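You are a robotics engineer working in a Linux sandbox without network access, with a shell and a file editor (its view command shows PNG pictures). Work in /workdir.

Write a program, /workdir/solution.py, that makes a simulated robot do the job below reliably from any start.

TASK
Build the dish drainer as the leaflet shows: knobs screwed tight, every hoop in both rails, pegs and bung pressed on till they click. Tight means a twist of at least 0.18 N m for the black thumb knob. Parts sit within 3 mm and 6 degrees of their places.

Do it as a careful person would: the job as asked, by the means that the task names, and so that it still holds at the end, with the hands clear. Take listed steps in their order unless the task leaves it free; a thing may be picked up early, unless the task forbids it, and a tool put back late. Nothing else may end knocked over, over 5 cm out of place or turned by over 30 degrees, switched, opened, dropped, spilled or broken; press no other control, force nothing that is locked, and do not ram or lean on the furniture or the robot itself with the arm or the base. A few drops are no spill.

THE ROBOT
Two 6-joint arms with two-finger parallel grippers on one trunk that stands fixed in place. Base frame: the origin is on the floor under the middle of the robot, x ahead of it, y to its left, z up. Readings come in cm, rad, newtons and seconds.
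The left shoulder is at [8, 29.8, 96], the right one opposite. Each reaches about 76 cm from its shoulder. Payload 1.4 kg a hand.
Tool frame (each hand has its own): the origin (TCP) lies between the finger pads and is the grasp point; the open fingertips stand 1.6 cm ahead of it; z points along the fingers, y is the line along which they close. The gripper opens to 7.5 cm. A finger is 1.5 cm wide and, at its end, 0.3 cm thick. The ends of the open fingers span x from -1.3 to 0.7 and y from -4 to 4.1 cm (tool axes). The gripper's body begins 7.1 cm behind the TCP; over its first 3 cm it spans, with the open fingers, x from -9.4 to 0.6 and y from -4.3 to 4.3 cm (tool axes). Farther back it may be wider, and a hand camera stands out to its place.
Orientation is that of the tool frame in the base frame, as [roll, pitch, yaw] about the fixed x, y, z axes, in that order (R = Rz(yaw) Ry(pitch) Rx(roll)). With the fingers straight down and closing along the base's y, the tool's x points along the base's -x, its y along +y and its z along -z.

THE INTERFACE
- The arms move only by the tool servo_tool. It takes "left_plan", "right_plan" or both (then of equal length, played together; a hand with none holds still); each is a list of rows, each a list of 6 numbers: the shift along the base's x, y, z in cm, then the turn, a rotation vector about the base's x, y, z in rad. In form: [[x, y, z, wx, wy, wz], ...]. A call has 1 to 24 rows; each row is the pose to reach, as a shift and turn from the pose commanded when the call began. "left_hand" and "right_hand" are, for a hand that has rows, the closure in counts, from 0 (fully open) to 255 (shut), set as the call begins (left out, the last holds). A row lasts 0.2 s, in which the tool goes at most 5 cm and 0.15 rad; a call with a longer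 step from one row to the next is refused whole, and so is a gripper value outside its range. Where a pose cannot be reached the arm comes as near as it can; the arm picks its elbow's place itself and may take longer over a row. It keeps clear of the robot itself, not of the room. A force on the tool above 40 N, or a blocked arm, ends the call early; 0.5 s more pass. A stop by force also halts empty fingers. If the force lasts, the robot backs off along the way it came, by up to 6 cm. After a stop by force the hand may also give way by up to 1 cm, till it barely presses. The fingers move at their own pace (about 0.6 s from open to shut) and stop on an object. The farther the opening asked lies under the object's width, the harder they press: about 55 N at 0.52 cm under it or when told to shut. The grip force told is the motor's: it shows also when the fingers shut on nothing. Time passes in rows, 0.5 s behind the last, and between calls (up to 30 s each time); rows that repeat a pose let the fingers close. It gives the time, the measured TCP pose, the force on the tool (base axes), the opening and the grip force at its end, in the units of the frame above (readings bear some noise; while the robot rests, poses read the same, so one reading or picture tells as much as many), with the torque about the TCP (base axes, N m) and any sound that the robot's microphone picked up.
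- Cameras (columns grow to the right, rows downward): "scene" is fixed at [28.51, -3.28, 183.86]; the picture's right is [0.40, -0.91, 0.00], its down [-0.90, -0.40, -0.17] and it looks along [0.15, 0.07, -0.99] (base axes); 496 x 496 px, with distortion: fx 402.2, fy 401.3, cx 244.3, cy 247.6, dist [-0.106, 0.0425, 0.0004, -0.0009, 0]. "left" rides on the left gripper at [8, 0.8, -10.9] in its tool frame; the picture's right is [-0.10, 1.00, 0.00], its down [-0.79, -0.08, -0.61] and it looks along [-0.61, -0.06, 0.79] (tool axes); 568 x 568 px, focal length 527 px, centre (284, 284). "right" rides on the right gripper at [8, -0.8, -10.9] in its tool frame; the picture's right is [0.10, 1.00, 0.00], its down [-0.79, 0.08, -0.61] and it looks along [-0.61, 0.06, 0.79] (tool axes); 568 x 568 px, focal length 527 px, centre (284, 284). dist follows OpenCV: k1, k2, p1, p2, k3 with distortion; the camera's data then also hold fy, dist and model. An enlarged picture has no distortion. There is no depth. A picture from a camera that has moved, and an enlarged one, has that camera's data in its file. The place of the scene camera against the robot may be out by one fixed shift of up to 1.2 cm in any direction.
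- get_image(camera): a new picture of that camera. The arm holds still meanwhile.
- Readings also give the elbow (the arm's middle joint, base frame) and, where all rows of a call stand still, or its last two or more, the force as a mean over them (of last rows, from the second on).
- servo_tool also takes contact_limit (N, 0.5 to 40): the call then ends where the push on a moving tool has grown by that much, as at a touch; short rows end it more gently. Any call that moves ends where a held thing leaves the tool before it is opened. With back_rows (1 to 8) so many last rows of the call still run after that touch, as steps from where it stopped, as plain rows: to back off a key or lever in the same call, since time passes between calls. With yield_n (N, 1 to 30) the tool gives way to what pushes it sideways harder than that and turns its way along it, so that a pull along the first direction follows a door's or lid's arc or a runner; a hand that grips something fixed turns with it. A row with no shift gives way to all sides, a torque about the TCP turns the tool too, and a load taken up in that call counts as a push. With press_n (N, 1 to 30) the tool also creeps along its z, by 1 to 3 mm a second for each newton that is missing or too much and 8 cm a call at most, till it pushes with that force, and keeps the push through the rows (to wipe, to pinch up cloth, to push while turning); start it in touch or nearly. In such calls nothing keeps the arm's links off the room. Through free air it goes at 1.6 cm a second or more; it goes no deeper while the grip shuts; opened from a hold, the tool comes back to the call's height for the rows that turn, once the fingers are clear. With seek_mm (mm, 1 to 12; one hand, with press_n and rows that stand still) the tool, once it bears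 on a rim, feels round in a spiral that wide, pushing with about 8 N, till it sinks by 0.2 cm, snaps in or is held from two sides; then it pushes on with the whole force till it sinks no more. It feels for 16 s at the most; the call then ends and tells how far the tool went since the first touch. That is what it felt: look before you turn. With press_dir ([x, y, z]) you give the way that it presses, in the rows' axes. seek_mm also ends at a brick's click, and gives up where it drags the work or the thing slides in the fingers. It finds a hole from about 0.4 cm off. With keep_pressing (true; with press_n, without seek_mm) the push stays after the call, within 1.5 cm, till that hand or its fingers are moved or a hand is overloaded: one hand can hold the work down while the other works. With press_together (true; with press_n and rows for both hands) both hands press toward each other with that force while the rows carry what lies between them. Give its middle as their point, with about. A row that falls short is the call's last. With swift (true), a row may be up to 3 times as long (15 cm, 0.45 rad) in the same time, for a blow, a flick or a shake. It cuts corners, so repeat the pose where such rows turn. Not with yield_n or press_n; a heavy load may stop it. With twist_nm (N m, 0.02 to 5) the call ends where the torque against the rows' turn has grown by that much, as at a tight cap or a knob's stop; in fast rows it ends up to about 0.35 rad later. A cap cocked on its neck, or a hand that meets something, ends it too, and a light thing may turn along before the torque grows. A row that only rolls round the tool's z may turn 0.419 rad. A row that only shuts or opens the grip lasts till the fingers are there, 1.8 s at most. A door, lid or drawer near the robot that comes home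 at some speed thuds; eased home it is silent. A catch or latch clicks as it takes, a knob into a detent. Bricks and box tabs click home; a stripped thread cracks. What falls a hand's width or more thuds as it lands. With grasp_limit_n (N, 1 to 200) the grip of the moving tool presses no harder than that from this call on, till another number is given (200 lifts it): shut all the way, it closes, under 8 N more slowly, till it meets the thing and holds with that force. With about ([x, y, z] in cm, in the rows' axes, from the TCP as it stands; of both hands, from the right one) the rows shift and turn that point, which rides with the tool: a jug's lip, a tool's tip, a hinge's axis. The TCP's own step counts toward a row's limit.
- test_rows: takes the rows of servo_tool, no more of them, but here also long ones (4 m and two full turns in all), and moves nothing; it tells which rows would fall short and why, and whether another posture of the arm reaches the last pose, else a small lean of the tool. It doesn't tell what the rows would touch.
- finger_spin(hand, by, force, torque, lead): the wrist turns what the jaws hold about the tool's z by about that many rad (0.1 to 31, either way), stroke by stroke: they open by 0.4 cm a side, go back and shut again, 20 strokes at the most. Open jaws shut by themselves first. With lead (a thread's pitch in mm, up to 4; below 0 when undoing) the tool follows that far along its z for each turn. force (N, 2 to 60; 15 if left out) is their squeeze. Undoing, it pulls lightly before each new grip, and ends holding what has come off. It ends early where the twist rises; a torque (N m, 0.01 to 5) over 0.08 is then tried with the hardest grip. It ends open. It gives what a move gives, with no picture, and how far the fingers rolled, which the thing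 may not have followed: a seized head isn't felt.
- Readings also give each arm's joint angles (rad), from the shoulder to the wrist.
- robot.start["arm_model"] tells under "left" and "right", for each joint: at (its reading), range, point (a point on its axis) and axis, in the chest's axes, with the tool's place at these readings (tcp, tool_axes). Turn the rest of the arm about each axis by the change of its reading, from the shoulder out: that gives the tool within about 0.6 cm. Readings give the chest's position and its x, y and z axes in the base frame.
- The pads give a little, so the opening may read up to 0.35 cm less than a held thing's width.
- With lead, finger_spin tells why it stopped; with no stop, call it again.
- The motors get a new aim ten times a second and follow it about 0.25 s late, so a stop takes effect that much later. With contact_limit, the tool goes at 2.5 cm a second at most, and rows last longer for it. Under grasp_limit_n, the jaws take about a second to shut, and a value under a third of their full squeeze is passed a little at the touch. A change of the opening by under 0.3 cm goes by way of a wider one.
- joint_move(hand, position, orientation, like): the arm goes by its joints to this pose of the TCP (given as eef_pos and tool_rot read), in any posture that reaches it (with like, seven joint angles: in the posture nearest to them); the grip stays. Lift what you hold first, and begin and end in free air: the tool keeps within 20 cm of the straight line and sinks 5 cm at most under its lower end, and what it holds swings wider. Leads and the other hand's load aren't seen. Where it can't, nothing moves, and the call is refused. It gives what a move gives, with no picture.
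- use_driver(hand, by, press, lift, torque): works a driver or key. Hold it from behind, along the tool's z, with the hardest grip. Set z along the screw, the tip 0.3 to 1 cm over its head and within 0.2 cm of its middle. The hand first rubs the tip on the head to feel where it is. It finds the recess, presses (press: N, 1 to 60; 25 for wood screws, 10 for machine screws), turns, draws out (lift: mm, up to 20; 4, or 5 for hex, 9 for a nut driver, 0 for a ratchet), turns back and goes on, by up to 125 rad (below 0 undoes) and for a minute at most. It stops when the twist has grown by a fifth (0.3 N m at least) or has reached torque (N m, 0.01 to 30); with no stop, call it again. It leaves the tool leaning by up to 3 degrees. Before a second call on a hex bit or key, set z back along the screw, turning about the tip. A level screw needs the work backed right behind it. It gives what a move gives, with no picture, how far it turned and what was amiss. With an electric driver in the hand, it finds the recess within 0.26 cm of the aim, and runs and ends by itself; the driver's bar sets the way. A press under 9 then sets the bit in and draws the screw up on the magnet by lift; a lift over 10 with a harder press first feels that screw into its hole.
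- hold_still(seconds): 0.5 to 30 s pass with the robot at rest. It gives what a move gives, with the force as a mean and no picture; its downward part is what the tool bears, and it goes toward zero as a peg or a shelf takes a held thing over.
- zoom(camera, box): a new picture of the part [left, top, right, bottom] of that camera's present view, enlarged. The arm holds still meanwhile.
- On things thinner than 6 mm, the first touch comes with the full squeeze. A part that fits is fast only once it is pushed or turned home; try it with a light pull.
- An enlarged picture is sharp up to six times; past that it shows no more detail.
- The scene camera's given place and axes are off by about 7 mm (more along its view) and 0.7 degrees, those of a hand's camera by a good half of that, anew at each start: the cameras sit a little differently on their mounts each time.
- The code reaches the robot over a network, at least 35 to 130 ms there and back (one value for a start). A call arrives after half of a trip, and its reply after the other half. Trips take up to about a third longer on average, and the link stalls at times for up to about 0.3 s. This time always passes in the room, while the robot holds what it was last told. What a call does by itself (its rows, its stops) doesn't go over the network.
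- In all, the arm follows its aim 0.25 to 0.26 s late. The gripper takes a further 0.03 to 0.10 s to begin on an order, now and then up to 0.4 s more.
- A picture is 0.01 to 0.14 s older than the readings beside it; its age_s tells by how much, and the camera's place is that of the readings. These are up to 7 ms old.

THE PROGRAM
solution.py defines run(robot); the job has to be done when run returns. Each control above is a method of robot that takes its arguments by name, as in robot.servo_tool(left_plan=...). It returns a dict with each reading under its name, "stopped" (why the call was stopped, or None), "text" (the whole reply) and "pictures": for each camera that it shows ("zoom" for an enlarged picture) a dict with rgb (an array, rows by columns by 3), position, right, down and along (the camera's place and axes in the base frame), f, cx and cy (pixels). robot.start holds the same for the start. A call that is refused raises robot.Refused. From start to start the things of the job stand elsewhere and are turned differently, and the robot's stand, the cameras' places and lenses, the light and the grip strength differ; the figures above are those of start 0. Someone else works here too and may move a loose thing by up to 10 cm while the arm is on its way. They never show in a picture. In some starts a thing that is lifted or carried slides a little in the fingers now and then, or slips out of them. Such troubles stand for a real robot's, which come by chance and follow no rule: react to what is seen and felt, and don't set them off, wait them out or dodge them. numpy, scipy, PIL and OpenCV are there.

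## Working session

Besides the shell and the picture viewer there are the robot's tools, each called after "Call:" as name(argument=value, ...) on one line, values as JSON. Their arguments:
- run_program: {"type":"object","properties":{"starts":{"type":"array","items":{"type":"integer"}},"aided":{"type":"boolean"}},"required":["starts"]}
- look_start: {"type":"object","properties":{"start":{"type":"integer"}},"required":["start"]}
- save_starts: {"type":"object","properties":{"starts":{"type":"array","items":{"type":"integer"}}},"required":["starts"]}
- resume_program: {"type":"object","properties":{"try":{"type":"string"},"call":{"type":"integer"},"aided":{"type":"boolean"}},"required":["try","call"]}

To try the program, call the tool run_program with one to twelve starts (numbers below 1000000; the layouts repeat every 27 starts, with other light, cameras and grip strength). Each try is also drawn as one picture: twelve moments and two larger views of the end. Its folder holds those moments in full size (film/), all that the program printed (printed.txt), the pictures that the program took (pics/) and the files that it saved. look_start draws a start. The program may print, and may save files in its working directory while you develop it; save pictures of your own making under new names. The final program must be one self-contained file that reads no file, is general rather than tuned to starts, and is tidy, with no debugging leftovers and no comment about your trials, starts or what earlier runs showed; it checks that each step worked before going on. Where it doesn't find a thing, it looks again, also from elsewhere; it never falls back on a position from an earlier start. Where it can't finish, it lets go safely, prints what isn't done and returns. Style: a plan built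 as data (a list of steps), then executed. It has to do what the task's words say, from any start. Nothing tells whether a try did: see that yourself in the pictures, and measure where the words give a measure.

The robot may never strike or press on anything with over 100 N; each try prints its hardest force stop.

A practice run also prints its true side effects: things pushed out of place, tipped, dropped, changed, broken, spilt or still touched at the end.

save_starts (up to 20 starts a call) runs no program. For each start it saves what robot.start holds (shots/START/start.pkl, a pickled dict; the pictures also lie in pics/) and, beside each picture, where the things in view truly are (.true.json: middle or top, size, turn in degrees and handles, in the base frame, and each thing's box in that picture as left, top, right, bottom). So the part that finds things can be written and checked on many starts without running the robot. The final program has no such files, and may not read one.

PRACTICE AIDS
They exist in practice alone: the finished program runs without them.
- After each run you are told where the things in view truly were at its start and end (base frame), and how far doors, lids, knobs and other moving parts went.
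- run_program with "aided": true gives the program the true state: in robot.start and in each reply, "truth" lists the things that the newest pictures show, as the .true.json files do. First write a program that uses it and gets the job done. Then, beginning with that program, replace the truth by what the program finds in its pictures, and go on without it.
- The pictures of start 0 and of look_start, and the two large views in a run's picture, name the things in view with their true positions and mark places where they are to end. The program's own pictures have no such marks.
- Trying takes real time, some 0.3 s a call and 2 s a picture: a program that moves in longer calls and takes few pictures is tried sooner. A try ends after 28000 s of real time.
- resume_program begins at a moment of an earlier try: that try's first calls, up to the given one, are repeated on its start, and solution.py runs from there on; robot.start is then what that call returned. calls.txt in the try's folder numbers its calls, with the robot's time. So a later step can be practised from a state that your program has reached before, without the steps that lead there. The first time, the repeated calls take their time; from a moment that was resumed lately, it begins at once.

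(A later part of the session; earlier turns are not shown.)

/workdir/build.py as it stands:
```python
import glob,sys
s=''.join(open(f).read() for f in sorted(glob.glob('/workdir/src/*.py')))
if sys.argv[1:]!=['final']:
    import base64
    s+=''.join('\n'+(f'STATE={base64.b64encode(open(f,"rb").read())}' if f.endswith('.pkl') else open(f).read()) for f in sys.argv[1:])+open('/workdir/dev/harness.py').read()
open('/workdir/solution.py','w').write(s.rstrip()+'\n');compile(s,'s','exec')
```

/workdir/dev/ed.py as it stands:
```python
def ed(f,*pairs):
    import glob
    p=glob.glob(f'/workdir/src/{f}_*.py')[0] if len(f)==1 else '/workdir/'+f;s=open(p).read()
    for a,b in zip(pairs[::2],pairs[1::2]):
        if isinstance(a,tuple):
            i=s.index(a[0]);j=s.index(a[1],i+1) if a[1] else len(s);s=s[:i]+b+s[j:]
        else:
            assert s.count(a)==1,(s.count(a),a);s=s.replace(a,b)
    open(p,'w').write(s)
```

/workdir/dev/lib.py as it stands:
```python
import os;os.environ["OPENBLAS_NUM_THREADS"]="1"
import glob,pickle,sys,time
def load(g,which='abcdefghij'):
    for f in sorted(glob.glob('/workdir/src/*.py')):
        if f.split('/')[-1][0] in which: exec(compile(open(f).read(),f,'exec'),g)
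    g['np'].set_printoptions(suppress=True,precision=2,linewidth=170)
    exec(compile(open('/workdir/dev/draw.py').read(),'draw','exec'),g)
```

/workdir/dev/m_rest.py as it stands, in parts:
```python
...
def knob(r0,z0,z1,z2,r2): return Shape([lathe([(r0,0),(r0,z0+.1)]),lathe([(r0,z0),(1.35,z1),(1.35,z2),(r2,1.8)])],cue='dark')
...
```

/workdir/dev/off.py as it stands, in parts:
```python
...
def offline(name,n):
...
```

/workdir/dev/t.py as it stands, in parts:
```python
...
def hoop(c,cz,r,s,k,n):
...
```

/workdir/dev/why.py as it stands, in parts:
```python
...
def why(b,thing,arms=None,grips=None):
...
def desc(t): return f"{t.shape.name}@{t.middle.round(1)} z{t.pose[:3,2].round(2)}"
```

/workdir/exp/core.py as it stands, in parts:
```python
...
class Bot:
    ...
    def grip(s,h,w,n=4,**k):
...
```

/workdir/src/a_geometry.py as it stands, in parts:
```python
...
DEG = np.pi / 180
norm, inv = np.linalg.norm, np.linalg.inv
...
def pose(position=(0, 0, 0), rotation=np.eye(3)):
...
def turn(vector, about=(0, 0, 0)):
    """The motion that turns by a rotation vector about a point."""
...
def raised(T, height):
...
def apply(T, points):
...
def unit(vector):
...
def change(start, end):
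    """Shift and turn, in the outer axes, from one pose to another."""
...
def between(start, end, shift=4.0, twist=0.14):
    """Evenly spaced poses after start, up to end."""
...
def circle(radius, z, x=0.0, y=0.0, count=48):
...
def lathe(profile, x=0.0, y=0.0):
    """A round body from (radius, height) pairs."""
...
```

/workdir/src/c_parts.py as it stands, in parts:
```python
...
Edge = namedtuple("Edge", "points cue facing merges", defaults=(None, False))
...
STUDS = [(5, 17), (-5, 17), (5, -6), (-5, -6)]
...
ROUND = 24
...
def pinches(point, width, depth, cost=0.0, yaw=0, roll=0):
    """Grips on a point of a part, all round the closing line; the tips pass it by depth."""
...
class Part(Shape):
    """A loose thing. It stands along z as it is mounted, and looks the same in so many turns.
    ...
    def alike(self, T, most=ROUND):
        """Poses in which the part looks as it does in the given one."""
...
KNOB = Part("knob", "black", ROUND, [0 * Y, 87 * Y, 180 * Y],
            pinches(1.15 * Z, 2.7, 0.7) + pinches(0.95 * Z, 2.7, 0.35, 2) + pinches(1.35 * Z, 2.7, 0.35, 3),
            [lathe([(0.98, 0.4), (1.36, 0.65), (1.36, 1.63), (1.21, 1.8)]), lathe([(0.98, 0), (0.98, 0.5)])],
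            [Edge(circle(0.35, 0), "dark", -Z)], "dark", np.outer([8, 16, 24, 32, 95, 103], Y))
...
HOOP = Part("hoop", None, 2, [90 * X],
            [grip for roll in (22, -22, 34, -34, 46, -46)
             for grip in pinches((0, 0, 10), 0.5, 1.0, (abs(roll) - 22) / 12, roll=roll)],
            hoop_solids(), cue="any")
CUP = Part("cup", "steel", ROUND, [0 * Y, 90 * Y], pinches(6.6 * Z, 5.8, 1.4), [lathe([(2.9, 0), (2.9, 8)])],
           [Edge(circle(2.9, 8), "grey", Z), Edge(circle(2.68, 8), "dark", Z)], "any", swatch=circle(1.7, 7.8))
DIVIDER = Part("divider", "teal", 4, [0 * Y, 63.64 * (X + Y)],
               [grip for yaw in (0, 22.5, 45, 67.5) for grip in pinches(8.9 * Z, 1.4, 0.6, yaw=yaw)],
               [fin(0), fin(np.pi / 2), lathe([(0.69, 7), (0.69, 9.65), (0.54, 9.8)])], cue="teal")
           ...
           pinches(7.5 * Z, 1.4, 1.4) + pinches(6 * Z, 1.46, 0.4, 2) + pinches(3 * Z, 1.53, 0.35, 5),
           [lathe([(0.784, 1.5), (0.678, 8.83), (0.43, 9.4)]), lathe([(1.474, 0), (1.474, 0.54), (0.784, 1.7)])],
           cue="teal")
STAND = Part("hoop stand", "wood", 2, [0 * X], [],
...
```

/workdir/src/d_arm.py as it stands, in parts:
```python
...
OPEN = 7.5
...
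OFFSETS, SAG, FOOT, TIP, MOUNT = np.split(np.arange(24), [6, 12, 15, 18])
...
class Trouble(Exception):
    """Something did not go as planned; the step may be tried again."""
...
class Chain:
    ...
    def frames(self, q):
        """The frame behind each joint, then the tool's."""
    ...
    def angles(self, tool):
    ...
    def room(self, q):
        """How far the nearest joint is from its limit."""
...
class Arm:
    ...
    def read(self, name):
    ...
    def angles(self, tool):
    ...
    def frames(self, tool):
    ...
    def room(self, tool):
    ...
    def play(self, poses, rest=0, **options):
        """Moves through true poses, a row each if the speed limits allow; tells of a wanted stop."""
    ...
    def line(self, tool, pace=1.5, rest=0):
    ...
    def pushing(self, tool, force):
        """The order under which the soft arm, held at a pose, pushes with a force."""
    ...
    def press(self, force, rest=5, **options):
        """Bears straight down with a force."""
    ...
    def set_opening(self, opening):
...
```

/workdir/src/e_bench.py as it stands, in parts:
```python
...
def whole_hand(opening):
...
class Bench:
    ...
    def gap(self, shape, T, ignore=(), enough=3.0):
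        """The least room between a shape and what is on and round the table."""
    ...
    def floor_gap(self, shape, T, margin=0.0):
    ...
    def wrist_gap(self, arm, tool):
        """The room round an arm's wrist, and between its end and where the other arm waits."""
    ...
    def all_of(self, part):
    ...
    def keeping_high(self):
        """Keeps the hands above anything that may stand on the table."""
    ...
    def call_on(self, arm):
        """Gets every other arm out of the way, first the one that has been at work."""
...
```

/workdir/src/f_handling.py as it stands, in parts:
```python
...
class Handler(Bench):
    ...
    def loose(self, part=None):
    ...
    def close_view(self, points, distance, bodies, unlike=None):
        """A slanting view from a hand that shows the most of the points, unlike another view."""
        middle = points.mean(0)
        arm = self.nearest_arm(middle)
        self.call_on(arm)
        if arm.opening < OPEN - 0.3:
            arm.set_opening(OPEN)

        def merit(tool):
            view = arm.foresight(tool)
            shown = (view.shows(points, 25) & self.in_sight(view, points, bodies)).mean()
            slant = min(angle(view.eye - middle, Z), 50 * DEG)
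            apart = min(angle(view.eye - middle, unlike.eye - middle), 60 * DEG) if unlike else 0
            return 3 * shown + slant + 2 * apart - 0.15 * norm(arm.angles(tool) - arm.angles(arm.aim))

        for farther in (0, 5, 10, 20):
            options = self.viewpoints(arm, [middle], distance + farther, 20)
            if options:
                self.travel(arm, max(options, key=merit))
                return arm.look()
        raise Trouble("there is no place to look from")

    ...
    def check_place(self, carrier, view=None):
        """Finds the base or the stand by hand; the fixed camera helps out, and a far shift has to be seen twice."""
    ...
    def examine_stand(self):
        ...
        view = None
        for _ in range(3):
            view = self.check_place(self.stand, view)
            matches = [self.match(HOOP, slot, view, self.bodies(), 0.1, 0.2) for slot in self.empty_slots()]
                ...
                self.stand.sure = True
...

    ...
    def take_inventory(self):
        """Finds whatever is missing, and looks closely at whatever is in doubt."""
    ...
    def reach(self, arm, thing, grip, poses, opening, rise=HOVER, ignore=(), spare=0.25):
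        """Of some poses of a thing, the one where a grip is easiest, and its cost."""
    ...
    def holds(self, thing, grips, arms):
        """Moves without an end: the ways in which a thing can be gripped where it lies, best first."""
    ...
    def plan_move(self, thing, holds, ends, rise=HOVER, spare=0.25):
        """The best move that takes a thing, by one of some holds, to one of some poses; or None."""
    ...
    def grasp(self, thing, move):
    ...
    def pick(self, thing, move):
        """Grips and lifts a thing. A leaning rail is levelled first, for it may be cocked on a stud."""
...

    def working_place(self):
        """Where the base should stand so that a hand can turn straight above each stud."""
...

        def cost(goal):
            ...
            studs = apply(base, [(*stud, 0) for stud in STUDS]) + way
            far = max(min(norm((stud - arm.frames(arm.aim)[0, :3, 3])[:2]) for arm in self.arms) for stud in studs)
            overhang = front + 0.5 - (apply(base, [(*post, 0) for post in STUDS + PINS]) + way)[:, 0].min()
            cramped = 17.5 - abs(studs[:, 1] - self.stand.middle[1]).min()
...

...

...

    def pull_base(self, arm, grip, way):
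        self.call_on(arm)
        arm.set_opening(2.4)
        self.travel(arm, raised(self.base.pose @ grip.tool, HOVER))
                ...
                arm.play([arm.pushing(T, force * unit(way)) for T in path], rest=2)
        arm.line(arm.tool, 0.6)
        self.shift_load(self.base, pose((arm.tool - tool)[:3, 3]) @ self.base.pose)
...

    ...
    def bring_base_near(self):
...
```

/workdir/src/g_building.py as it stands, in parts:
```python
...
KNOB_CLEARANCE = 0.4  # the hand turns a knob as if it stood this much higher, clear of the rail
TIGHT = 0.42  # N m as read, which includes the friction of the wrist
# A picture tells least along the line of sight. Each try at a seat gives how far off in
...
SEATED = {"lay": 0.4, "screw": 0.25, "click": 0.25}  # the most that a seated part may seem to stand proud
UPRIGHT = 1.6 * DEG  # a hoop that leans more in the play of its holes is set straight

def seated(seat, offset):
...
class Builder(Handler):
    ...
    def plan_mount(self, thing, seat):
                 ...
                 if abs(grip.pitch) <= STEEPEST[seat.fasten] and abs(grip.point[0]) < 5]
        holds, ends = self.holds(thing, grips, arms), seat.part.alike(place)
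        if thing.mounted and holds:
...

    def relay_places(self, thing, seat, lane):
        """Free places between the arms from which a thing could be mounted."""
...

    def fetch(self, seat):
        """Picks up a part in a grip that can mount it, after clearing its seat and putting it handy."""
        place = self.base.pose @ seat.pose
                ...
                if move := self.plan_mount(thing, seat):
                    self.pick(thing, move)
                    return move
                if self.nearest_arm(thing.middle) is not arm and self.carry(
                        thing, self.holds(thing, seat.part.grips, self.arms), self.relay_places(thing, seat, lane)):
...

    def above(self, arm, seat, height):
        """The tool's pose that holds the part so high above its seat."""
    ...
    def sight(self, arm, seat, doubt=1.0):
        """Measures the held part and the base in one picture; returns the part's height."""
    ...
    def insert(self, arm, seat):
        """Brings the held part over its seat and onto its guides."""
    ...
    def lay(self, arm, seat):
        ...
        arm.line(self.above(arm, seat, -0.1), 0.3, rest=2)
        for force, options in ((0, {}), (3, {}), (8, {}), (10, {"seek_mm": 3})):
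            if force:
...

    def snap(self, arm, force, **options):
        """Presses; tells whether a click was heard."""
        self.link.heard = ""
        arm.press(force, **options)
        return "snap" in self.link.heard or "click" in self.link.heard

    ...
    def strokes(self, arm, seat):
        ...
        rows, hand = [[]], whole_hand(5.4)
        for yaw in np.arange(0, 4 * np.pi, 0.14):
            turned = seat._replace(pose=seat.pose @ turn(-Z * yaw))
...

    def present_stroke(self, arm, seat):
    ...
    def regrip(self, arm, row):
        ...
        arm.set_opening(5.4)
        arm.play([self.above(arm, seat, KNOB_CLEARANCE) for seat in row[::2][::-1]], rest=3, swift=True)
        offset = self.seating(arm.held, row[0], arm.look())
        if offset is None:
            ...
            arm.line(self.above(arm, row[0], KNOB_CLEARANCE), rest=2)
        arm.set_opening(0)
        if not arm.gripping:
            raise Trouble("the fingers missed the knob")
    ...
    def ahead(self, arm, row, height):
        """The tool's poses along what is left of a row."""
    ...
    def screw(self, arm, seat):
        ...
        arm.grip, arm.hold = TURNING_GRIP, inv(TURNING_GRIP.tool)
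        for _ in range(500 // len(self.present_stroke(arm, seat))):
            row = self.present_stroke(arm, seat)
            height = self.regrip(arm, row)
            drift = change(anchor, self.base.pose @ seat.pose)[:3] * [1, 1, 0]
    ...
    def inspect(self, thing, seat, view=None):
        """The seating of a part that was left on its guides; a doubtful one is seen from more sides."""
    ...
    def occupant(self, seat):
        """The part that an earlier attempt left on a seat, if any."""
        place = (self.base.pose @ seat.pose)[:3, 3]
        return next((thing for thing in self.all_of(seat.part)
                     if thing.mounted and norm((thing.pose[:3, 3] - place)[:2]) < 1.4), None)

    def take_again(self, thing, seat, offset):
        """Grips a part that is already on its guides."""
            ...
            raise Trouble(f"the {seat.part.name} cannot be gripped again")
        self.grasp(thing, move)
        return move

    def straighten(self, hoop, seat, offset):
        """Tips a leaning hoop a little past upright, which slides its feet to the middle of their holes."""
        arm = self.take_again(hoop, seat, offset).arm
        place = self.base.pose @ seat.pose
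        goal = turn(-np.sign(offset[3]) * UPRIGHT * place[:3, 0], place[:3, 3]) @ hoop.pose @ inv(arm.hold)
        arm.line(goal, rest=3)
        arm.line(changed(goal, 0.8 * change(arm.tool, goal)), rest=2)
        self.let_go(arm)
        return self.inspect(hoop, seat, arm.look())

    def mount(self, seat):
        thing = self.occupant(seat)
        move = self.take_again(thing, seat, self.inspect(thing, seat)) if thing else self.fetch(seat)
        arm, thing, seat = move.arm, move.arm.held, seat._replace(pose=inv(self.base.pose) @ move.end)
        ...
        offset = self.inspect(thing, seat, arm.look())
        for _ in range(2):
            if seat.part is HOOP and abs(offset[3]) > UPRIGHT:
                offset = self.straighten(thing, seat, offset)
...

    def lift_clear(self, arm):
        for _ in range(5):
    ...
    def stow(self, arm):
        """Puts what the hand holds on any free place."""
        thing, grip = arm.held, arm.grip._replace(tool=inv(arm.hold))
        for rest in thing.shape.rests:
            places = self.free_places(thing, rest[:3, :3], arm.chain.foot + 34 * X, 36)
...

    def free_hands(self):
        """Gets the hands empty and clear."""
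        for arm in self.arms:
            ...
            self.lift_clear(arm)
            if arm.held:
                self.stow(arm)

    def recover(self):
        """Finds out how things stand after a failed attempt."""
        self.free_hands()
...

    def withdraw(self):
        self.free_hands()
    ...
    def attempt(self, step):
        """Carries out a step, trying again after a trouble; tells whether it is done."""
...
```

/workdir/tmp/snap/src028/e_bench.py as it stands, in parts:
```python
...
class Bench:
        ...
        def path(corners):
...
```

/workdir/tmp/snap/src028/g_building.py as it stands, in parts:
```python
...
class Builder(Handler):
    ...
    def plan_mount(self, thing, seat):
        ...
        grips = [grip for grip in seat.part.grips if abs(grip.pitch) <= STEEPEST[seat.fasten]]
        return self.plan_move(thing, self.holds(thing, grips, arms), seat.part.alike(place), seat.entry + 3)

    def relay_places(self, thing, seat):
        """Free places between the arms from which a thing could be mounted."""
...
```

```bash
cd /workdir && cat > tmp/c1.py <<'E'
import sys;sys.path.insert(0,'/workdir/dev')
from off import *
exec(open('dev/why.py').read())
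b,R=offline('035_start137',1219)
cup=b.all_of(CUP)[0];print(desc(cup));arm=b.arms[1]
print(arm.errors[OFFSETS]/DEG,arm.errors[FOOT],arm.frames(arm.aim)[0,:3,3]);print(arm.chain.limits)
for t in b.loose(): print(desc(t))
b.things.remove(b.all_of(DIVIDER)[0])
why(b,cup,[arm])
best=[]
for g in CUP.grips:
    for T in CUP.alike(cup.pose):
        tool=T@g.tool
        if tool[2,2]<-.25 and arm.room(tool)>-.1:
            best.append((round(arm.room(tool),2),round(arm.room(raised(tool,4.5)),2),g.pitch,tool[:3,2].round(2),arm.angles(tool).round(2),round(b.floor_gap(whole_hand(6.8),tool),1),round(b.gap(whole_hand(6.8),tool),1),round(b.wrist_gap(arm,tool),1)))
for x in sorted(best,key=lambda x:-x[0])[:16]: print(*x)
E
python tmp/c1.py; python dev/show.py 035_start137 2 560 278 290
```

```text
cup@[ 75.6 -26.9  78.5] z[ 0.23 -0.    0.97]
[ 0.96 -0.45 -0.83 -0.46  2.56 -0.05] [ 1.05 -1.13 -0.16] [  7.05 -31.13  95.85]
[[-2.58  3.02]
 [-1.54  2.06]
 [ 0.3   2.81]
 [-1.3   1.78]
 [-1.54  1.54]
 [-2.06  2.06]]
peg@[ 40.  -32.8  79.5] z[0.   0.01 1.  ]
peg@[ 52.1 -33.3  79.5] z[-0.01  0.01  1.  ]
peg@[ 58.7 -45.8  75.2] z[ 0.19 -0.98 -0.09]
divider@[ 62.6 -29.9  79.6] z[-0.01  0.01  1.  ]
cup@[ 75.6 -26.9  78.5] z[ 0.23 -0.    0.97]
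right {'room': 472, 'room up': 2, 'ok': 3, 'floor': 5}
    room (np.float64(-0.08), np.float64(67.5), array([ 0.77,  0.27, -0.58]), array([-0.57, -0.11, -0.81]))
    room up (np.float64(-0.05), np.float64(75.0), array([ 0.74,  0.51, -0.44]), array([-0.44, -0.13, -0.89]))
    ok (2.0, np.float64(75.0), array([ 0.88,  0.03, -0.48]), array([-0.48, -0.  , -0.88]))
    floor (np.float64(-0.24), np.float64(82.5), array([ 0.93,  0.03, -0.36]), array([-0.36, -0.  , -0.93]))
0.59 0.59 82.5 [ 0.93  0.03 -0.36] [ 0.07  1.18  0.89 -0.14  0.03  0.02] -0.3 0.5 3.0
0.54 0.54 82.5 [ 0.89  0.29 -0.35] [-0.01  1.21  0.84 -0.11 -0.3  -0.04] -0.6 0.5 3.0
0.51 0.51 82.5 [ 0.91 -0.23 -0.35] [ 0.14  1.22  0.81 -0.07  0.36  0.09] -0.5 0.5 3.0
0.41 0.38 75.0 [ 0.88  0.03 -0.48] [0.06 1.21 0.71 0.14 0.03 0.03] 1.7 0.5 3.0
0.35 0.32 75.0 [ 0.84  0.28 -0.47] [-0.    1.24  0.65  0.18 -0.29 -0.08] 1.4 0.5 3.0
0.34 0.34 82.5 [ 0.79  0.52 -0.32] [-0.07  1.31  0.64  0.03 -0.62 -0.11] -1.2 0.5 3.0
0.31 0.28 75.0 [ 0.85 -0.22 -0.47] [0.13 1.26 0.61 0.22 0.34 0.13] 1.5 0.5 3.0
0.25 0.25 82.5 [ 0.82 -0.47 -0.33] [0.2  1.34 0.55 0.11 0.67 0.17] -0.9 0.5 3.0
0.09 -0.01 67.5 [ 0.81  0.03 -0.59] [0.06 1.32 0.39 0.48 0.02 0.03] 3.9 0.5 3.0
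0.07 0.01 75.0 [ 0.74  0.51 -0.44] [-0.06  1.38  0.37  0.38 -0.59 -0.19] 0.8 0.6 3.0
-0.02 -0.21 67.5 [ 0.77  0.27 -0.58] [ 0.    1.38  0.28  0.56 -0.27 -0.11] 3.5 0.5 3.0
```

View /workdir/tmp/a.png

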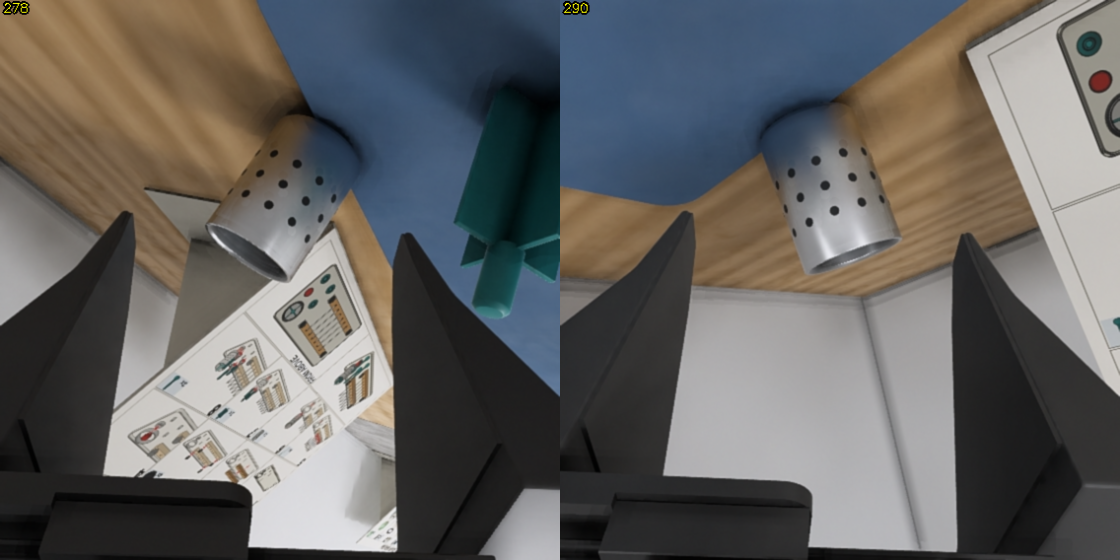

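```bash
cd /workdir && cat > tmp/e36.py <<'E'
import sys;sys.path.insert(0,'/workdir/dev')
from ed import ed
ed('c',
'''CUP = Part("cup", "steel", ROUND, [0 * Y, 90 * Y], pinches(6.6 * Z, 5.8, 1.4), [lathe([(2.9, 0), (2.9, 8)])],
           [Edge(circle(2.9, 8), "grey", Z), Edge(circle(2.68, 8), "dark", Z)], "any", swatch=circle(1.7, 7.8))''',
'''CUP = Part("cup", "steel", ROUND, [0 * Y, 90 * Y],
           pinches(6.6 * Z, 5.8, 1.4) + pinches(7 * Z, 5.8, 0.7, 3), [lathe([(2.9, 0), (2.9, 8)])],
           [Edge(circle(2.9, 8), "grey", Z), Edge(circle(2.68, 8), "dark", Z)], "any", np.outer([7, 14], Y),
           circle(1.7, 7.8))''',
'''(0.784, 1.7)])],
           cue="teal")''','''(0.784, 1.7)])],
           cue="teal", leans=[7 * Y])''')
ed('f',
'''        if arm.opening < OPEN - 0.3:
            arm.set_opening(OPEN)''','''        if arm.opening < OPEN - 0.3 and not arm.held:
            arm.set_opening(OPEN)''',
'''    def working_place(self):''','''    def stretch(self, base):
        """How far the nearer arm has to reach for the farthest stud."""
        shoulders = [arm.chain.foot + arm.errors[FOOT] for arm in self.arms]
        return max(norm((apply(base, (*stud, 0)) - shoulders)[:, :2], axis=1).min() for stud in STUDS)

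    def working_place(self):''',
'''            far = max(min(norm((stud - arm.frames(arm.aim)[0, :3, 3])[:2]) for arm in self.arms) for stud in studs)
''','''            far = self.stretch(pose(way) @ base)
''',
('''        arm.set_opening(0)
        if not 0.15 < arm.opening < 0.8:''','''        arm.line(arm.tool, 0.6)'''),
'''        bearing = arm.read("contact_force")[2]
        arm.set_opening(0)
        if not 0.15 < arm.opening < 0.8:
            raise Trouble("the fingers missed the rim")
        end, force = pose(way) @ tool, 3 * unit(way)
        for _ in range(5):
            left = (end[:3, 3] - arm.tool[:3, 3]) @ unit(way)
            if left > 0.6:
                path = between(pose(-left * unit(way)) @ end, end, 0.6)
                arm.play([arm.pushing(T, force) for T in path], rest=2)
                force += unit(way) + Z * np.clip(2 + 0.7 * (arm.read("contact_force")[2] - bearing), 0, 5)
''',
'''    def pull_base(self, arm, grip, way):
''','''    def pull_base(self, arm, grip, way):
        """Slides the base by its rim; where it sticks, the hand pulls harder and eases it off the mat."""
''')
ed('g',
'''UPRIGHT = 1.6 * DEG  # a hoop''','''UPRIGHT = 2.1 * DEG  # a hoop''',
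('''        holds, ends = self.holds(thing, grips, arms), seat.part.alike(place)''','''    def relay_places'''),
'''        return self.plan_move(thing, self.holds(thing, grips, arms), seat.part.alike(place), seat.entry + 3)

''',
'''        """Picks up a part in a grip that can mount it, after clearing its seat and putting it handy."""''',
'''        """Picks up a part in a grip that can mount it, after clearing its seat and putting it handy."""''',
'''                    self.pick(thing, move)
                    return move
''','''                    self.pick(thing, move)
                    return
''',
('''        for force, options in ((0, {}), (3, {})''','''    def snap('''),
'''        for proud, force, options in ((0.2, 3, {}), (0.45, 8, {}), (0.6, 10, {"seek_mm": 3})):
            if self.sight(arm, seat) < proud:
                return
            arm.press(force, **options)
        if self.sight(arm, seat) > seat.entry - 0.6:
            arm.held.mounted = False
            raise Trouble(f"the {seat.part.name} does not go down")

''',
'''        arm.play([self.above(arm, seat, KNOB_CLEARANCE) for seat in row[::2][::-1]], rest=3, swift=True)
''','''        arm.play(self.ahead(arm, row[::-2 if len(row) % 2 else -1], KNOB_CLEARANCE), rest=3, swift=True)
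'''.replace('row[::-2 if len(row) % 2 else -1]','row[::2][::-1]'),
'''        for _ in range(500 // len(self.present_stroke(arm, seat))):
            row = self.present_stroke(arm, seat)
''','''        turned = 0
        while turned < MOST_TURNS * 2 * np.pi:
            row = self.present_stroke(arm, seat)
            turned += len(row) * STROKE_STEP
''',
'''np.arange(0, 4 * np.pi, 0.14):''','''np.arange(0, 4 * np.pi, STROKE_STEP):''',
'''TIGHT = 0.42''','''STROKE_STEP = 0.14
MOST_TURNS = 16
TIGHT = 0.42''',
('''        place = (self.base.pose @ seat.pose)[:3, 3]
        return next((thing''','''    def take_again'''),
'''        for thing in self.all_of(seat.part):
            T = inv(self.base.pose @ seat.pose) @ thing.pose
            if norm(T[:2, 3]) < 0.8 and T[2, 3] < seat.entry - 0.3 and T[2, 2] > 0.98:
                thing.mounted = True
            if norm(T[:2, 3]) < 1.4 and thing.mounted:
                return thing
        return None

''',
'''        self.grasp(thing, move)
        return move

    def straighten''','''        self.grasp(thing, move)

    def turned_seat(self, arm, seat):
        """The seat, turned as the held part stands on it or is most easily put on it."""
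        thing, places = arm.held, seat.part.alike(self.base.pose @ seat.pose)
        if thing.mounted:
            place = min(places, key=lambda T: norm(change(thing.pose, T)))
        else:
            _, place = self.reach(arm, thing, arm.grip, places, arm.grip.release, seat.entry + 3, [thing])
        if place is None:
            raise Trouble(f"the place of the {seat.part.name} is out of reach")
        return seat._replace(pose=inv(self.base.pose) @ place)

    def straighten''',
'''        arm = self.take_again(hoop, seat, offset).arm
        place = self.base.pose @ seat.pose
        goal = turn(-np.sign(offset[3]) * UPRIGHT * place[:3, 0], place[:3, 3]) @ hoop.pose @ inv(arm.hold)''',
'''        self.take_again(hoop, seat, offset)
        arm, place = self.at_work, self.base.pose @ seat.pose
        goal = turn(-np.sign(offset[3]) * UPRIGHT / 3 * place[:3, 0], place[:3, 3]) @ hoop.pose @ inv(arm.hold)''',
('''        thing = self.occupant(seat)
        move = self.take_again''','''        self.link.heard = ""
        if not thing.mounted'''),
'''        if not self.holding():
            if thing := self.occupant(seat):
                self.take_again(thing, seat, self.inspect(thing, seat))
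            else:
                self.fetch(seat)
        arm = self.holding()
        self.call_on(arm)
        thing, seat = arm.held, self.turned_seat(arm, seat)
''',
'''        for _ in range(2):
            if seat.part is HOOP and abs''','''        for _ in range(3):
            if seat.part is HOOP and abs''',
'''    def lift_clear(self, arm):''','''    def holding(self):
        return next((arm for arm in self.arms if arm.held), None)

    def lift_clear(self, arm):''',
'''    def free_hands(self):
        """Gets the hands empty and clear."""''','''    def free_hands(self, keep=None):
        """Gets the hands clear, and empty of all but one kind of part."""''',
'''            if arm.held:
                self.stow(arm)''','''            if arm.held and arm.held.shape is not keep:
                self.stow(arm)''',
('''        """Finds out how things stand after a failed attempt."""''','''    def withdraw'''),
'''        """Finds out how things stand after a failed attempt. A hoop, hard to put away, stays in the hand."""
        self.free_hands(keep=HOOP)
        if self.stand:
            with self.keeping_high():
                self.check_place(self.base)
            self.take_inventory()
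            if self.stretch(self.base.pose) > 48 and not all(knob.finished for knob in self.all_of(KNOB)):
                self.bring_base_near()

''')
E
python tmp/e36.py && python build.py && sed -n '/def occupant/,/def lift_clear/p' src/g_building.py; cat dev/mock.py
```

```text
    def occupant(self, seat):
        """The part that an earlier attempt left on a seat, if any."""
        for thing in self.all_of(seat.part):
            T = inv(self.base.pose @ seat.pose) @ thing.pose
            if norm(T[:2, 3]) < 0.8 and T[2, 3] < seat.entry - 0.3 and T[2, 2] > 0.98:
                thing.mounted = True
            if norm(T[:2, 3]) < 1.4 and thing.mounted:
                return thing
        return None

    def take_again(self, thing, seat, offset):
        """Grips a part that is already on its guides."""
        thing.pose = self.base.pose @ seat.pose @ pose(Z * offset[2], rot(Z * offset[5]))
        move = self.plan_mount(thing, seat)
        if not move:
            raise Trouble(f"the {seat.part.name} cannot be gripped again")
        self.grasp(thing, move)

    def turned_seat(self, arm, seat):
        """The seat, turned as the held part stands on it or is most easily put on it."""
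        thing, places = arm.held, seat.part.alike(self.base.pose @ seat.pose)
        if thing.mounted:
            place = min(places, key=lambda T: norm(change(thing.pose, T)))
        else:
            _, place = self.reach(arm, thing, arm.grip, places, arm.grip.release, seat.entry + 3, [thing])
        if place is None:
            raise Trouble(f"the place of the {seat.part.name} is out of reach")
        return seat._replace(pose=inv(self.base.pose) @ place)

    def straighten(self, hoop, seat, offset):
        """Tips a leaning hoop a little past upright, which slides its feet to the middle of their holes."""
        self.take_again(hoop, seat, offset)
        arm, place = self.at_work, self.base.pose @ seat.pose
        goal = turn(-np.sign(offset[3]) * UPRIGHT / 3 * place[:3, 0], place[:3, 3]) @ hoop.pose @ inv(arm.hold)
        arm.line(goal, rest=3)
        arm.line(changed(goal, 0.8 * change(arm.tool, goal)), rest=2)
        self.let_go(arm)
        return self.inspect(hoop, seat, arm.look())

    def mount(self, seat):
        if not self.holding():
            if thing := self.occupant(seat):
                self.take_again(thing, seat, self.inspect(thing, seat))
            else:
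                self.fetch(seat)
        arm = self.holding()
        self.call_on(arm)
        thing, seat = arm.held, self.turned_seat(arm, seat)
        self.link.heard = ""
        if not thing.mounted:
            self.insert(arm, seat)
        getattr(self, seat.fasten)(arm, seat)
        self.let_go(arm)
        offset = self.inspect(thing, seat, arm.look())
        for _ in range(3):
            if seat.part is HOOP and abs(offset[3]) > UPRIGHT:
                offset = self.straighten(thing, seat, offset)
        if not seated(seat, offset):
            raise Trouble(f"the {seat.part.name} does not sit right")
        thing.finished = True

    def holding(self):
        return next((arm for arm in self.arms if arm.held), None)

    def lift_clear(self, arm):
# python dev/mock.py layout[:seed] ...   offline check of the planning logic with oracle vision
import os;os.environ["OPENBLAS_NUM_THREADS"]="1"
import sys,glob,pickle,json,time
MOCK=True
for f in sorted(glob.glob('/workdir/src/*.py')): exec(compile(open(f).read(),f,'exec'))
cv2.setNumThreads(1)
W=None
def fit(shape,guess,views,spread,bodies=(),frame=None):
    key=shape.members[0][0] if isinstance(shape,Assembly) else shape
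    sp=np.array(spread,float);best=None
    for t in W.things+W.fixed:
        if t.shape is key:
            mid=getattr(key,'middle',np.zeros(3))
            if norm(apply(t.pose,mid)-apply(guess,mid))>3*sp[:3].max()+.25: continue
            if getattr(key,'turns',0)==ROUND: T=pose(t.pose[:3,3],rot(swing(guess[:3,2],t.pose[:3,2]))@guess[:3,:3])
            else: T=min(key.alike(t.pose) if isinstance(key,Part) else [t.pose],key=lambda T:norm(change(T,guess)[3:]))
            if norm(change(T,guess)[3:])<(3*sp[3:].max()+2)*DEG and angle(T[:3,2],guess[:3,2])<(3*sp[3:5].max()+3+(0 if abs(T[2,2])>.9 else 3*sp[5]))*DEG: best=T
    if best is None: return Fit(guess,np.eye(6),.1,50,.1)
    n=len(shape.visible_edges(best,views[0],bodies)[0])
    return Fit(best,np.eye(6),.85 if n>=12 else 0,n,.85)
def search(shape,view,stances,places,slack,keep=4):
    key=shape.members[0][0] if isinstance(shape,Assembly) else shape
    return [t.pose for t in W.things+W.fixed if t.shape is key and norm((places-apply(t.pose,getattr(key,'middle',np.zeros(3))))[:,:2],axis=1).min()<1.5 and abs(angle(t.pose[:3,2],Z)-angle(stances[0][:3,2],Z))<.5][:keep]
View.has_colour=lambda s,n,p:s.shows(p,0)
View.whitening=lambda s,p:np.ones(3)
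Bench.calibrate=lambda s,a:None
class World:
    class Refused(Exception): pass
    def __init__(s,layout,seed):
        rng=s.rng=np.random.default_rng(seed*100+layout)
        s.start=pickle.load(open(f'/workdir/shots/{layout}/start.pkl','rb'));s.t=0;s.hits={}
        T=json.load(open(f'/workdir/shots/{layout}/pics/000_scene.true.json'))['things']
        b=s.b=Handler(s);c=T[0]['centre']
        b.base=Thing(BASE,pose((*c[:2],74.7),rot(Z*(T[0]['yaw']+90)*DEG)));b.things=s.things=[b.base];b.table=74.
        mat=pose((c[0]-6,c[1]+MATY,74.7));b.mat=Solid(apply(mat,MAT.solids[0].points))
        s.fixed=[Thing(MAT,mat),Thing(LEAFLET,pose((c[0]+LEAF[0],c[1]+LEAF[1],74)))]
        b.furniture['leaflet']=Solid(apply(s.fixed[1].pose,LEAFLET.solids[0].points))
        st=Thing(STAND,pose((c[0]-5.7,c[1]+31,74.7),rot(Z*90*DEG)));s.things+=[st]+[Thing(HOOP,st.pose@k) for k in STAND_SLOTS]
        N={'beech rail':RAIL,'cutlery cup':CUP,'cutlery divider':DIVIDER,'black thumb knob':KNOB,'glass peg':PEG}
        for t in T[1:]:
            p=N.get(t['name'])
            if not p: continue
            tilt=t['tilt'];yaw=t['yaw'] if p is RAIL else rng.uniform(0,360)
            if 5<tilt<40 and p is not RAIL:
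                d=(np.array(t['centre'])-mat[:3,3])[:2];k=np.argmax(abs(d)-[18.1,41.1]);yaw=[0,90][k]+180*(d[k]<0)
            R=rot(Z*yaw*DEG)@(p.rests[1][:3,:3] if p is DIVIDER and tilt>60 else rot((X if p is RAIL else Y)*tilt*DEG))
            P=pose((*t['centre'][:2],0))@p.standing(R);s.things.append(Thing(p,raised(P,-b.floor_gap(p,P))))
        for p in(PEG,PEG,BUNG):
            while 1:
                at=np.array([c[0]+rng.uniform(-26,17),c[1]+rng.uniform(-52,-15),0]);k=0 if rng.random()<.7 else rng.integers(1,len(p.rests))
                P=pose(b.on_ground(at[None])[0],rot(Z*rng.uniform(0,7)))@p.rests[k]
                if b.gap(p,P)>2.2 and abs(b.floor_gap(p,P))<.01 and P[2,3]-p.rests[k][2,3]<75: s.things.append(Thing(p,P));break
        s.A={a.side:a for a in b.arms};s.open={k:7.5 for k in s.A};s.held={k:None for k in s.A}
    def pic(s,camera):
        p=dict(s.start['pictures'][camera])
        if camera!='scene':
            C=s.A[camera].order@s.A[camera].given_mount;p.update(position=C[:3,3],right=C[:3,0],down=C[:3,1],along=C[:3,2])
        return p
    def get_image(s,camera): s.t+=1;return dict(text='',stopped=None,pictures={camera:s.pic(camera)})
    def zoom(s,camera,box):
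        p=s.pic(camera);k=len(p['rgb'])/(box[2]-box[0]);p.update(f=p['f']*k,cx=(p['cx']-box[0])*k,cy=(p['cy']-box[1])*k);s.t+=1
        return dict(text='',stopped=None,pictures={'zoom':p})
    def seat(s,t):
        for S in SEATS:
            if S.part is t.shape:
                r=inv(s.b.base.pose@S.pose)@t.pose
                if norm(r[:2,3])<.4 and r[2,3]<S.entry+.5: return S,r[2,3]
        return None,0
    def joint_move(s,**k): return s.servo_tool()
    def servo_tool(s,**k):
        r=dict(text='',stopped=None,heard='');tq=0
        for side,a in s.A.items():
            rows=k.get(side+'_plan')
            if not rows: continue
            assert 1<=len(rows)<=24
            s.t+=.2*len(rows)+.7;h=k.get(side+'_hand')
            if h is not None:
                want=7.5*(1-h/255);H=s.held[side]
                if H and want>s.open[side]:
                    t=H[0];s.held[side]=None;S,z=s.seat(t)
                    if S:
                        t.mounted=True
                        if t.shape is KNOB: t.h=getattr(t,'h',.58)
                        t.pose=raised(t.pose,max(getattr(t,'h',0),0)-z)
                    elif t.shape is not BASE:
                        up=t.pose[2,:3];p=t.shape
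                        best=min((A for rest in p.rests for A in p.alike(rest)),key=lambda A:angle(A[2,:3],up))
                        P=turn(swing(t.pose[:3,:3]@best[2,:3],Z),t.middle)@t.pose;g=s.b.floor_gap(p,P);t.pose=raised(P,-g)
                        if abs(g)>.7: say('MOCK drop',p.name,g)
                if not s.held[side]:
                    for t in s.things if want<s.open[side] else []:
                        if norm(t.pose[:3,3]-a.order[:3,3])>t.shape.radius+2: continue
                        L=np.array([(0,y,z) for y in np.arange(-s.open[side]/2,s.open[side]/2,.02) for z in np.arange(-.5,1.6,.1)]);Q=apply(inv(t.pose)@a.order,L)
                        ins=np.min([q.distance(Q) for q in t.shape.solids],0)<0
                        if ins.any() and np.ptp(L[ins,1])>want: want=np.ptp(L[ins,1])-.03;s.held[side]=(t,inv(a.order)@t.pose)
                    s.open[side]=want
            o=a.order;prev=np.zeros(6);lim=3 if k.get('swift') else 1
            for row in rows:
                row=np.array(row);T=changed(o,row);d=change(a.order,T)
                assert norm(d[:3])<=5*lim and norm(d[3:])<=.15*lim+1e-6
                q=a.chain.angles(T)
                if norm(change(a.chain.tool(q),T))>.1 or a.chain.room(q)<0: r['text']='falls short';break
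                a.order=T;H=s.held[side]
                if H:
                    t=H[0]
                    if t.shape is BASE: s.b.shift_load(t,T@H[1]);s.b.level(t)
                    elif t.mounted and t.shape is KNOB:
                        t.h+=d[5]/2/np.pi*.1;tq=.09+max(-t.h,0)*20*np.pi*.6
                        if tq>.09+k.get('twist_nm',9): r['stopped']='twist';break
                    else: t.pose=T@H[1]
                if norm(d)>1e-3:
                    hand=whole_hand(round(s.open[side],1));ig=[H[0]] if H else []
                    g=min(s.b.gap(hand,T,ig,.3),s.b.floor_gap(hand,T)+.25,s.b.gap(WRIST_MOTORS,a.chain.frames(q)[3],ig,.3))
                    if g<0 and not(H and H[0].shape is BASE): say('MOCK HIT',side,round(g,2),T[:3,3]);s.hits[_D['calls']]=g
            if 'press_n' in k and s.held[side]:
                t=s.held[side][0];S,z=s.seat(t)
                if S:
                    a.order=raised(a.order,-z);t.pose=raised(t.pose,-z)
                    if S.fasten=='click': r['heard']='snap'
        for side,a in s.A.items():
            r.update({side+'_'+n:v for n,v in dict(eef_pos=a.order[:3,3],tool_rot=Rotation.from_matrix(a.order[:3,:3]).as_euler('xyz'),gripper_width=s.open[side],grasp_force=50*bool(s.held[side] or s.open[side]<.1),torque=[0,0,tq],contact_force=[0,0,0],**{'joint angles':[0]*7}).items()})
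        return dict(r,time_s=s.t,**{k+'_joint angles':[0]*7 for k in s.A})
def _survey(b,near=None):
    b.call_on(None)
    for t in W.things[1:]:
        if not any(u.shape is t.shape and norm(u.middle-t.middle)<1.5 for u in b.things[1:]): b.things.append(Thing(t.shape,t.pose))
    b.stand=b.all_of(STAND)[0]
MATY,LEAF=0,(21,0)
exec(open('/workdir/tmp/mockcfg.py').read())
if not os.environ.get('SURVEY'): Bench.survey=_survey
if not os.environ.get('SCREW'):
    def _screw(b,arm,seat):
        W.rows.append(len(b.present_stroke(arm,seat)));W.held[arm.side][0].h=0
    Builder.screw=_screw
def one(a):
    global W
    lay,seed=(list(map(int,a.split(':')))+[0])[:2]
    d=f'/workdir/tmp/mock/{lay}_{seed}';os.makedirs(d,exist_ok=True);os.chdir(d)
    exec(open('/workdir/dev/harness.py').read(),globals());W=World(lay,seed);W.rows=[];t=time.time()
    _A=Builder.recover
    def _r(b):
        W.rec=getattr(W,'rec',0)+1
        if W.rec>2: raise Trouble('')
        _A(b)
    Builder.recover=_r
    say('THINGS',*[_fmt(t) for t in W.things if t.shape in(PEG,BUNG)])
    import io,contextlib,traceback;o=io.StringIO()
    with contextlib.redirect_stdout(o):
        try: _run(W)
        except Exception: traceback.print_exc(file=o,limit=-3)
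    _o=open('/workdir/dev/off.py').read();exec(_o[_o.index('def plot'):],globals());plot(W.b,path=d+'/end.png')
    log=open('log.txt').read();L=o.getvalue().strip().split('\n');L=[l[:110].split(',')[0] for i,l in enumerate(L) if l not in L[:i]]
    print(a,f"sim {W.t:.0f} cpu {time.time()-t:.0f} puts {log.count('PUT_DOWN')} hits {list(W.hits)[:5]} base {W.b.base.pose[:2,3]} rows {W.rows}",' | '.join(L),flush=True)
if __name__=='__main__':
    from multiprocessing import Pool
    Pool(2,maxtasksperchild=1).map(one,sys.argv[1:],1)
```

```bash
cd /workdir && cat > tmp/e36b.py <<'E'
import sys;sys.path.insert(0,'/workdir/dev')
from ed import ed
ed('g',
('''    def mount(self, seat):''','''        self.call_on(arm)
        thing, seat = arm.held'''),
'''    def install(self, arm, seat):
        """Puts the held part in its place, lets it go and checks how it sits."""
''',
'''        thing.finished = True

    def holding(self):
        return next((arm for arm in self.arms if arm.held), None)
''','''
    def holding(self):
        return next((arm for arm in self.arms if arm.held), None)

    def mount(self, seat):
        """Fills a seat, going on from wherever an earlier attempt left off."""
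        if not self.holding():
            if thing := self.occupant(seat):
                offset = self.inspect(thing, seat)
                if seat.fasten != "lay" or not seated(seat, offset):
                    self.take_again(thing, seat, offset)
            else:
                self.fetch(seat)
        if arm := self.holding():
            self.install(arm, seat)
        self.occupant(seat).finished = True
''',
'''        thing, grip = arm.held, arm.grip._replace(tool=inv(arm.hold))
''','''        thing, grip = arm.held, arm.grip
''',
'''            if arm.held and arm.held.shape is not keep:
                self.stow(arm)''','''            if arm.held:
                arm.grip = arm.grip._replace(tool=inv(arm.hold))
                if arm.held.shape is not keep:
                    self.stow(arm)''')
E
python tmp/e36b.py && python build.py && (SCREW=1 timeout 560 python dev/mock.py 2 3 7 13 16 11)
```

```text
2 sim 1817 cpu 75 puts 11 hits [] base [42.9 -5.6] rows [] The dish drainer is built.
3 sim 1932 cpu 92 puts 13 hits [] base [40. -3.] rows [] The dish drainer is built.
7 sim 1694 cpu 66 puts 8 hits [] base [40.4 -5. ] rows [] The dish drainer is built.
13 sim 1850 cpu 83 puts 12 hits [] base [39.1 -1.8] rows [] The dish drainer is built.
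16 sim 1776 cpu 84 puts 9 hits [] base [43.1 -5. ] rows [] The dish drainer is built.
11 sim 1744 cpu 84 puts 8 hits [] base [37.  1.] rows [] The dish drainer is built.
```

```bash
cd /workdir && cp -r src tmp/snap/src036
```

```text
(no output)
```

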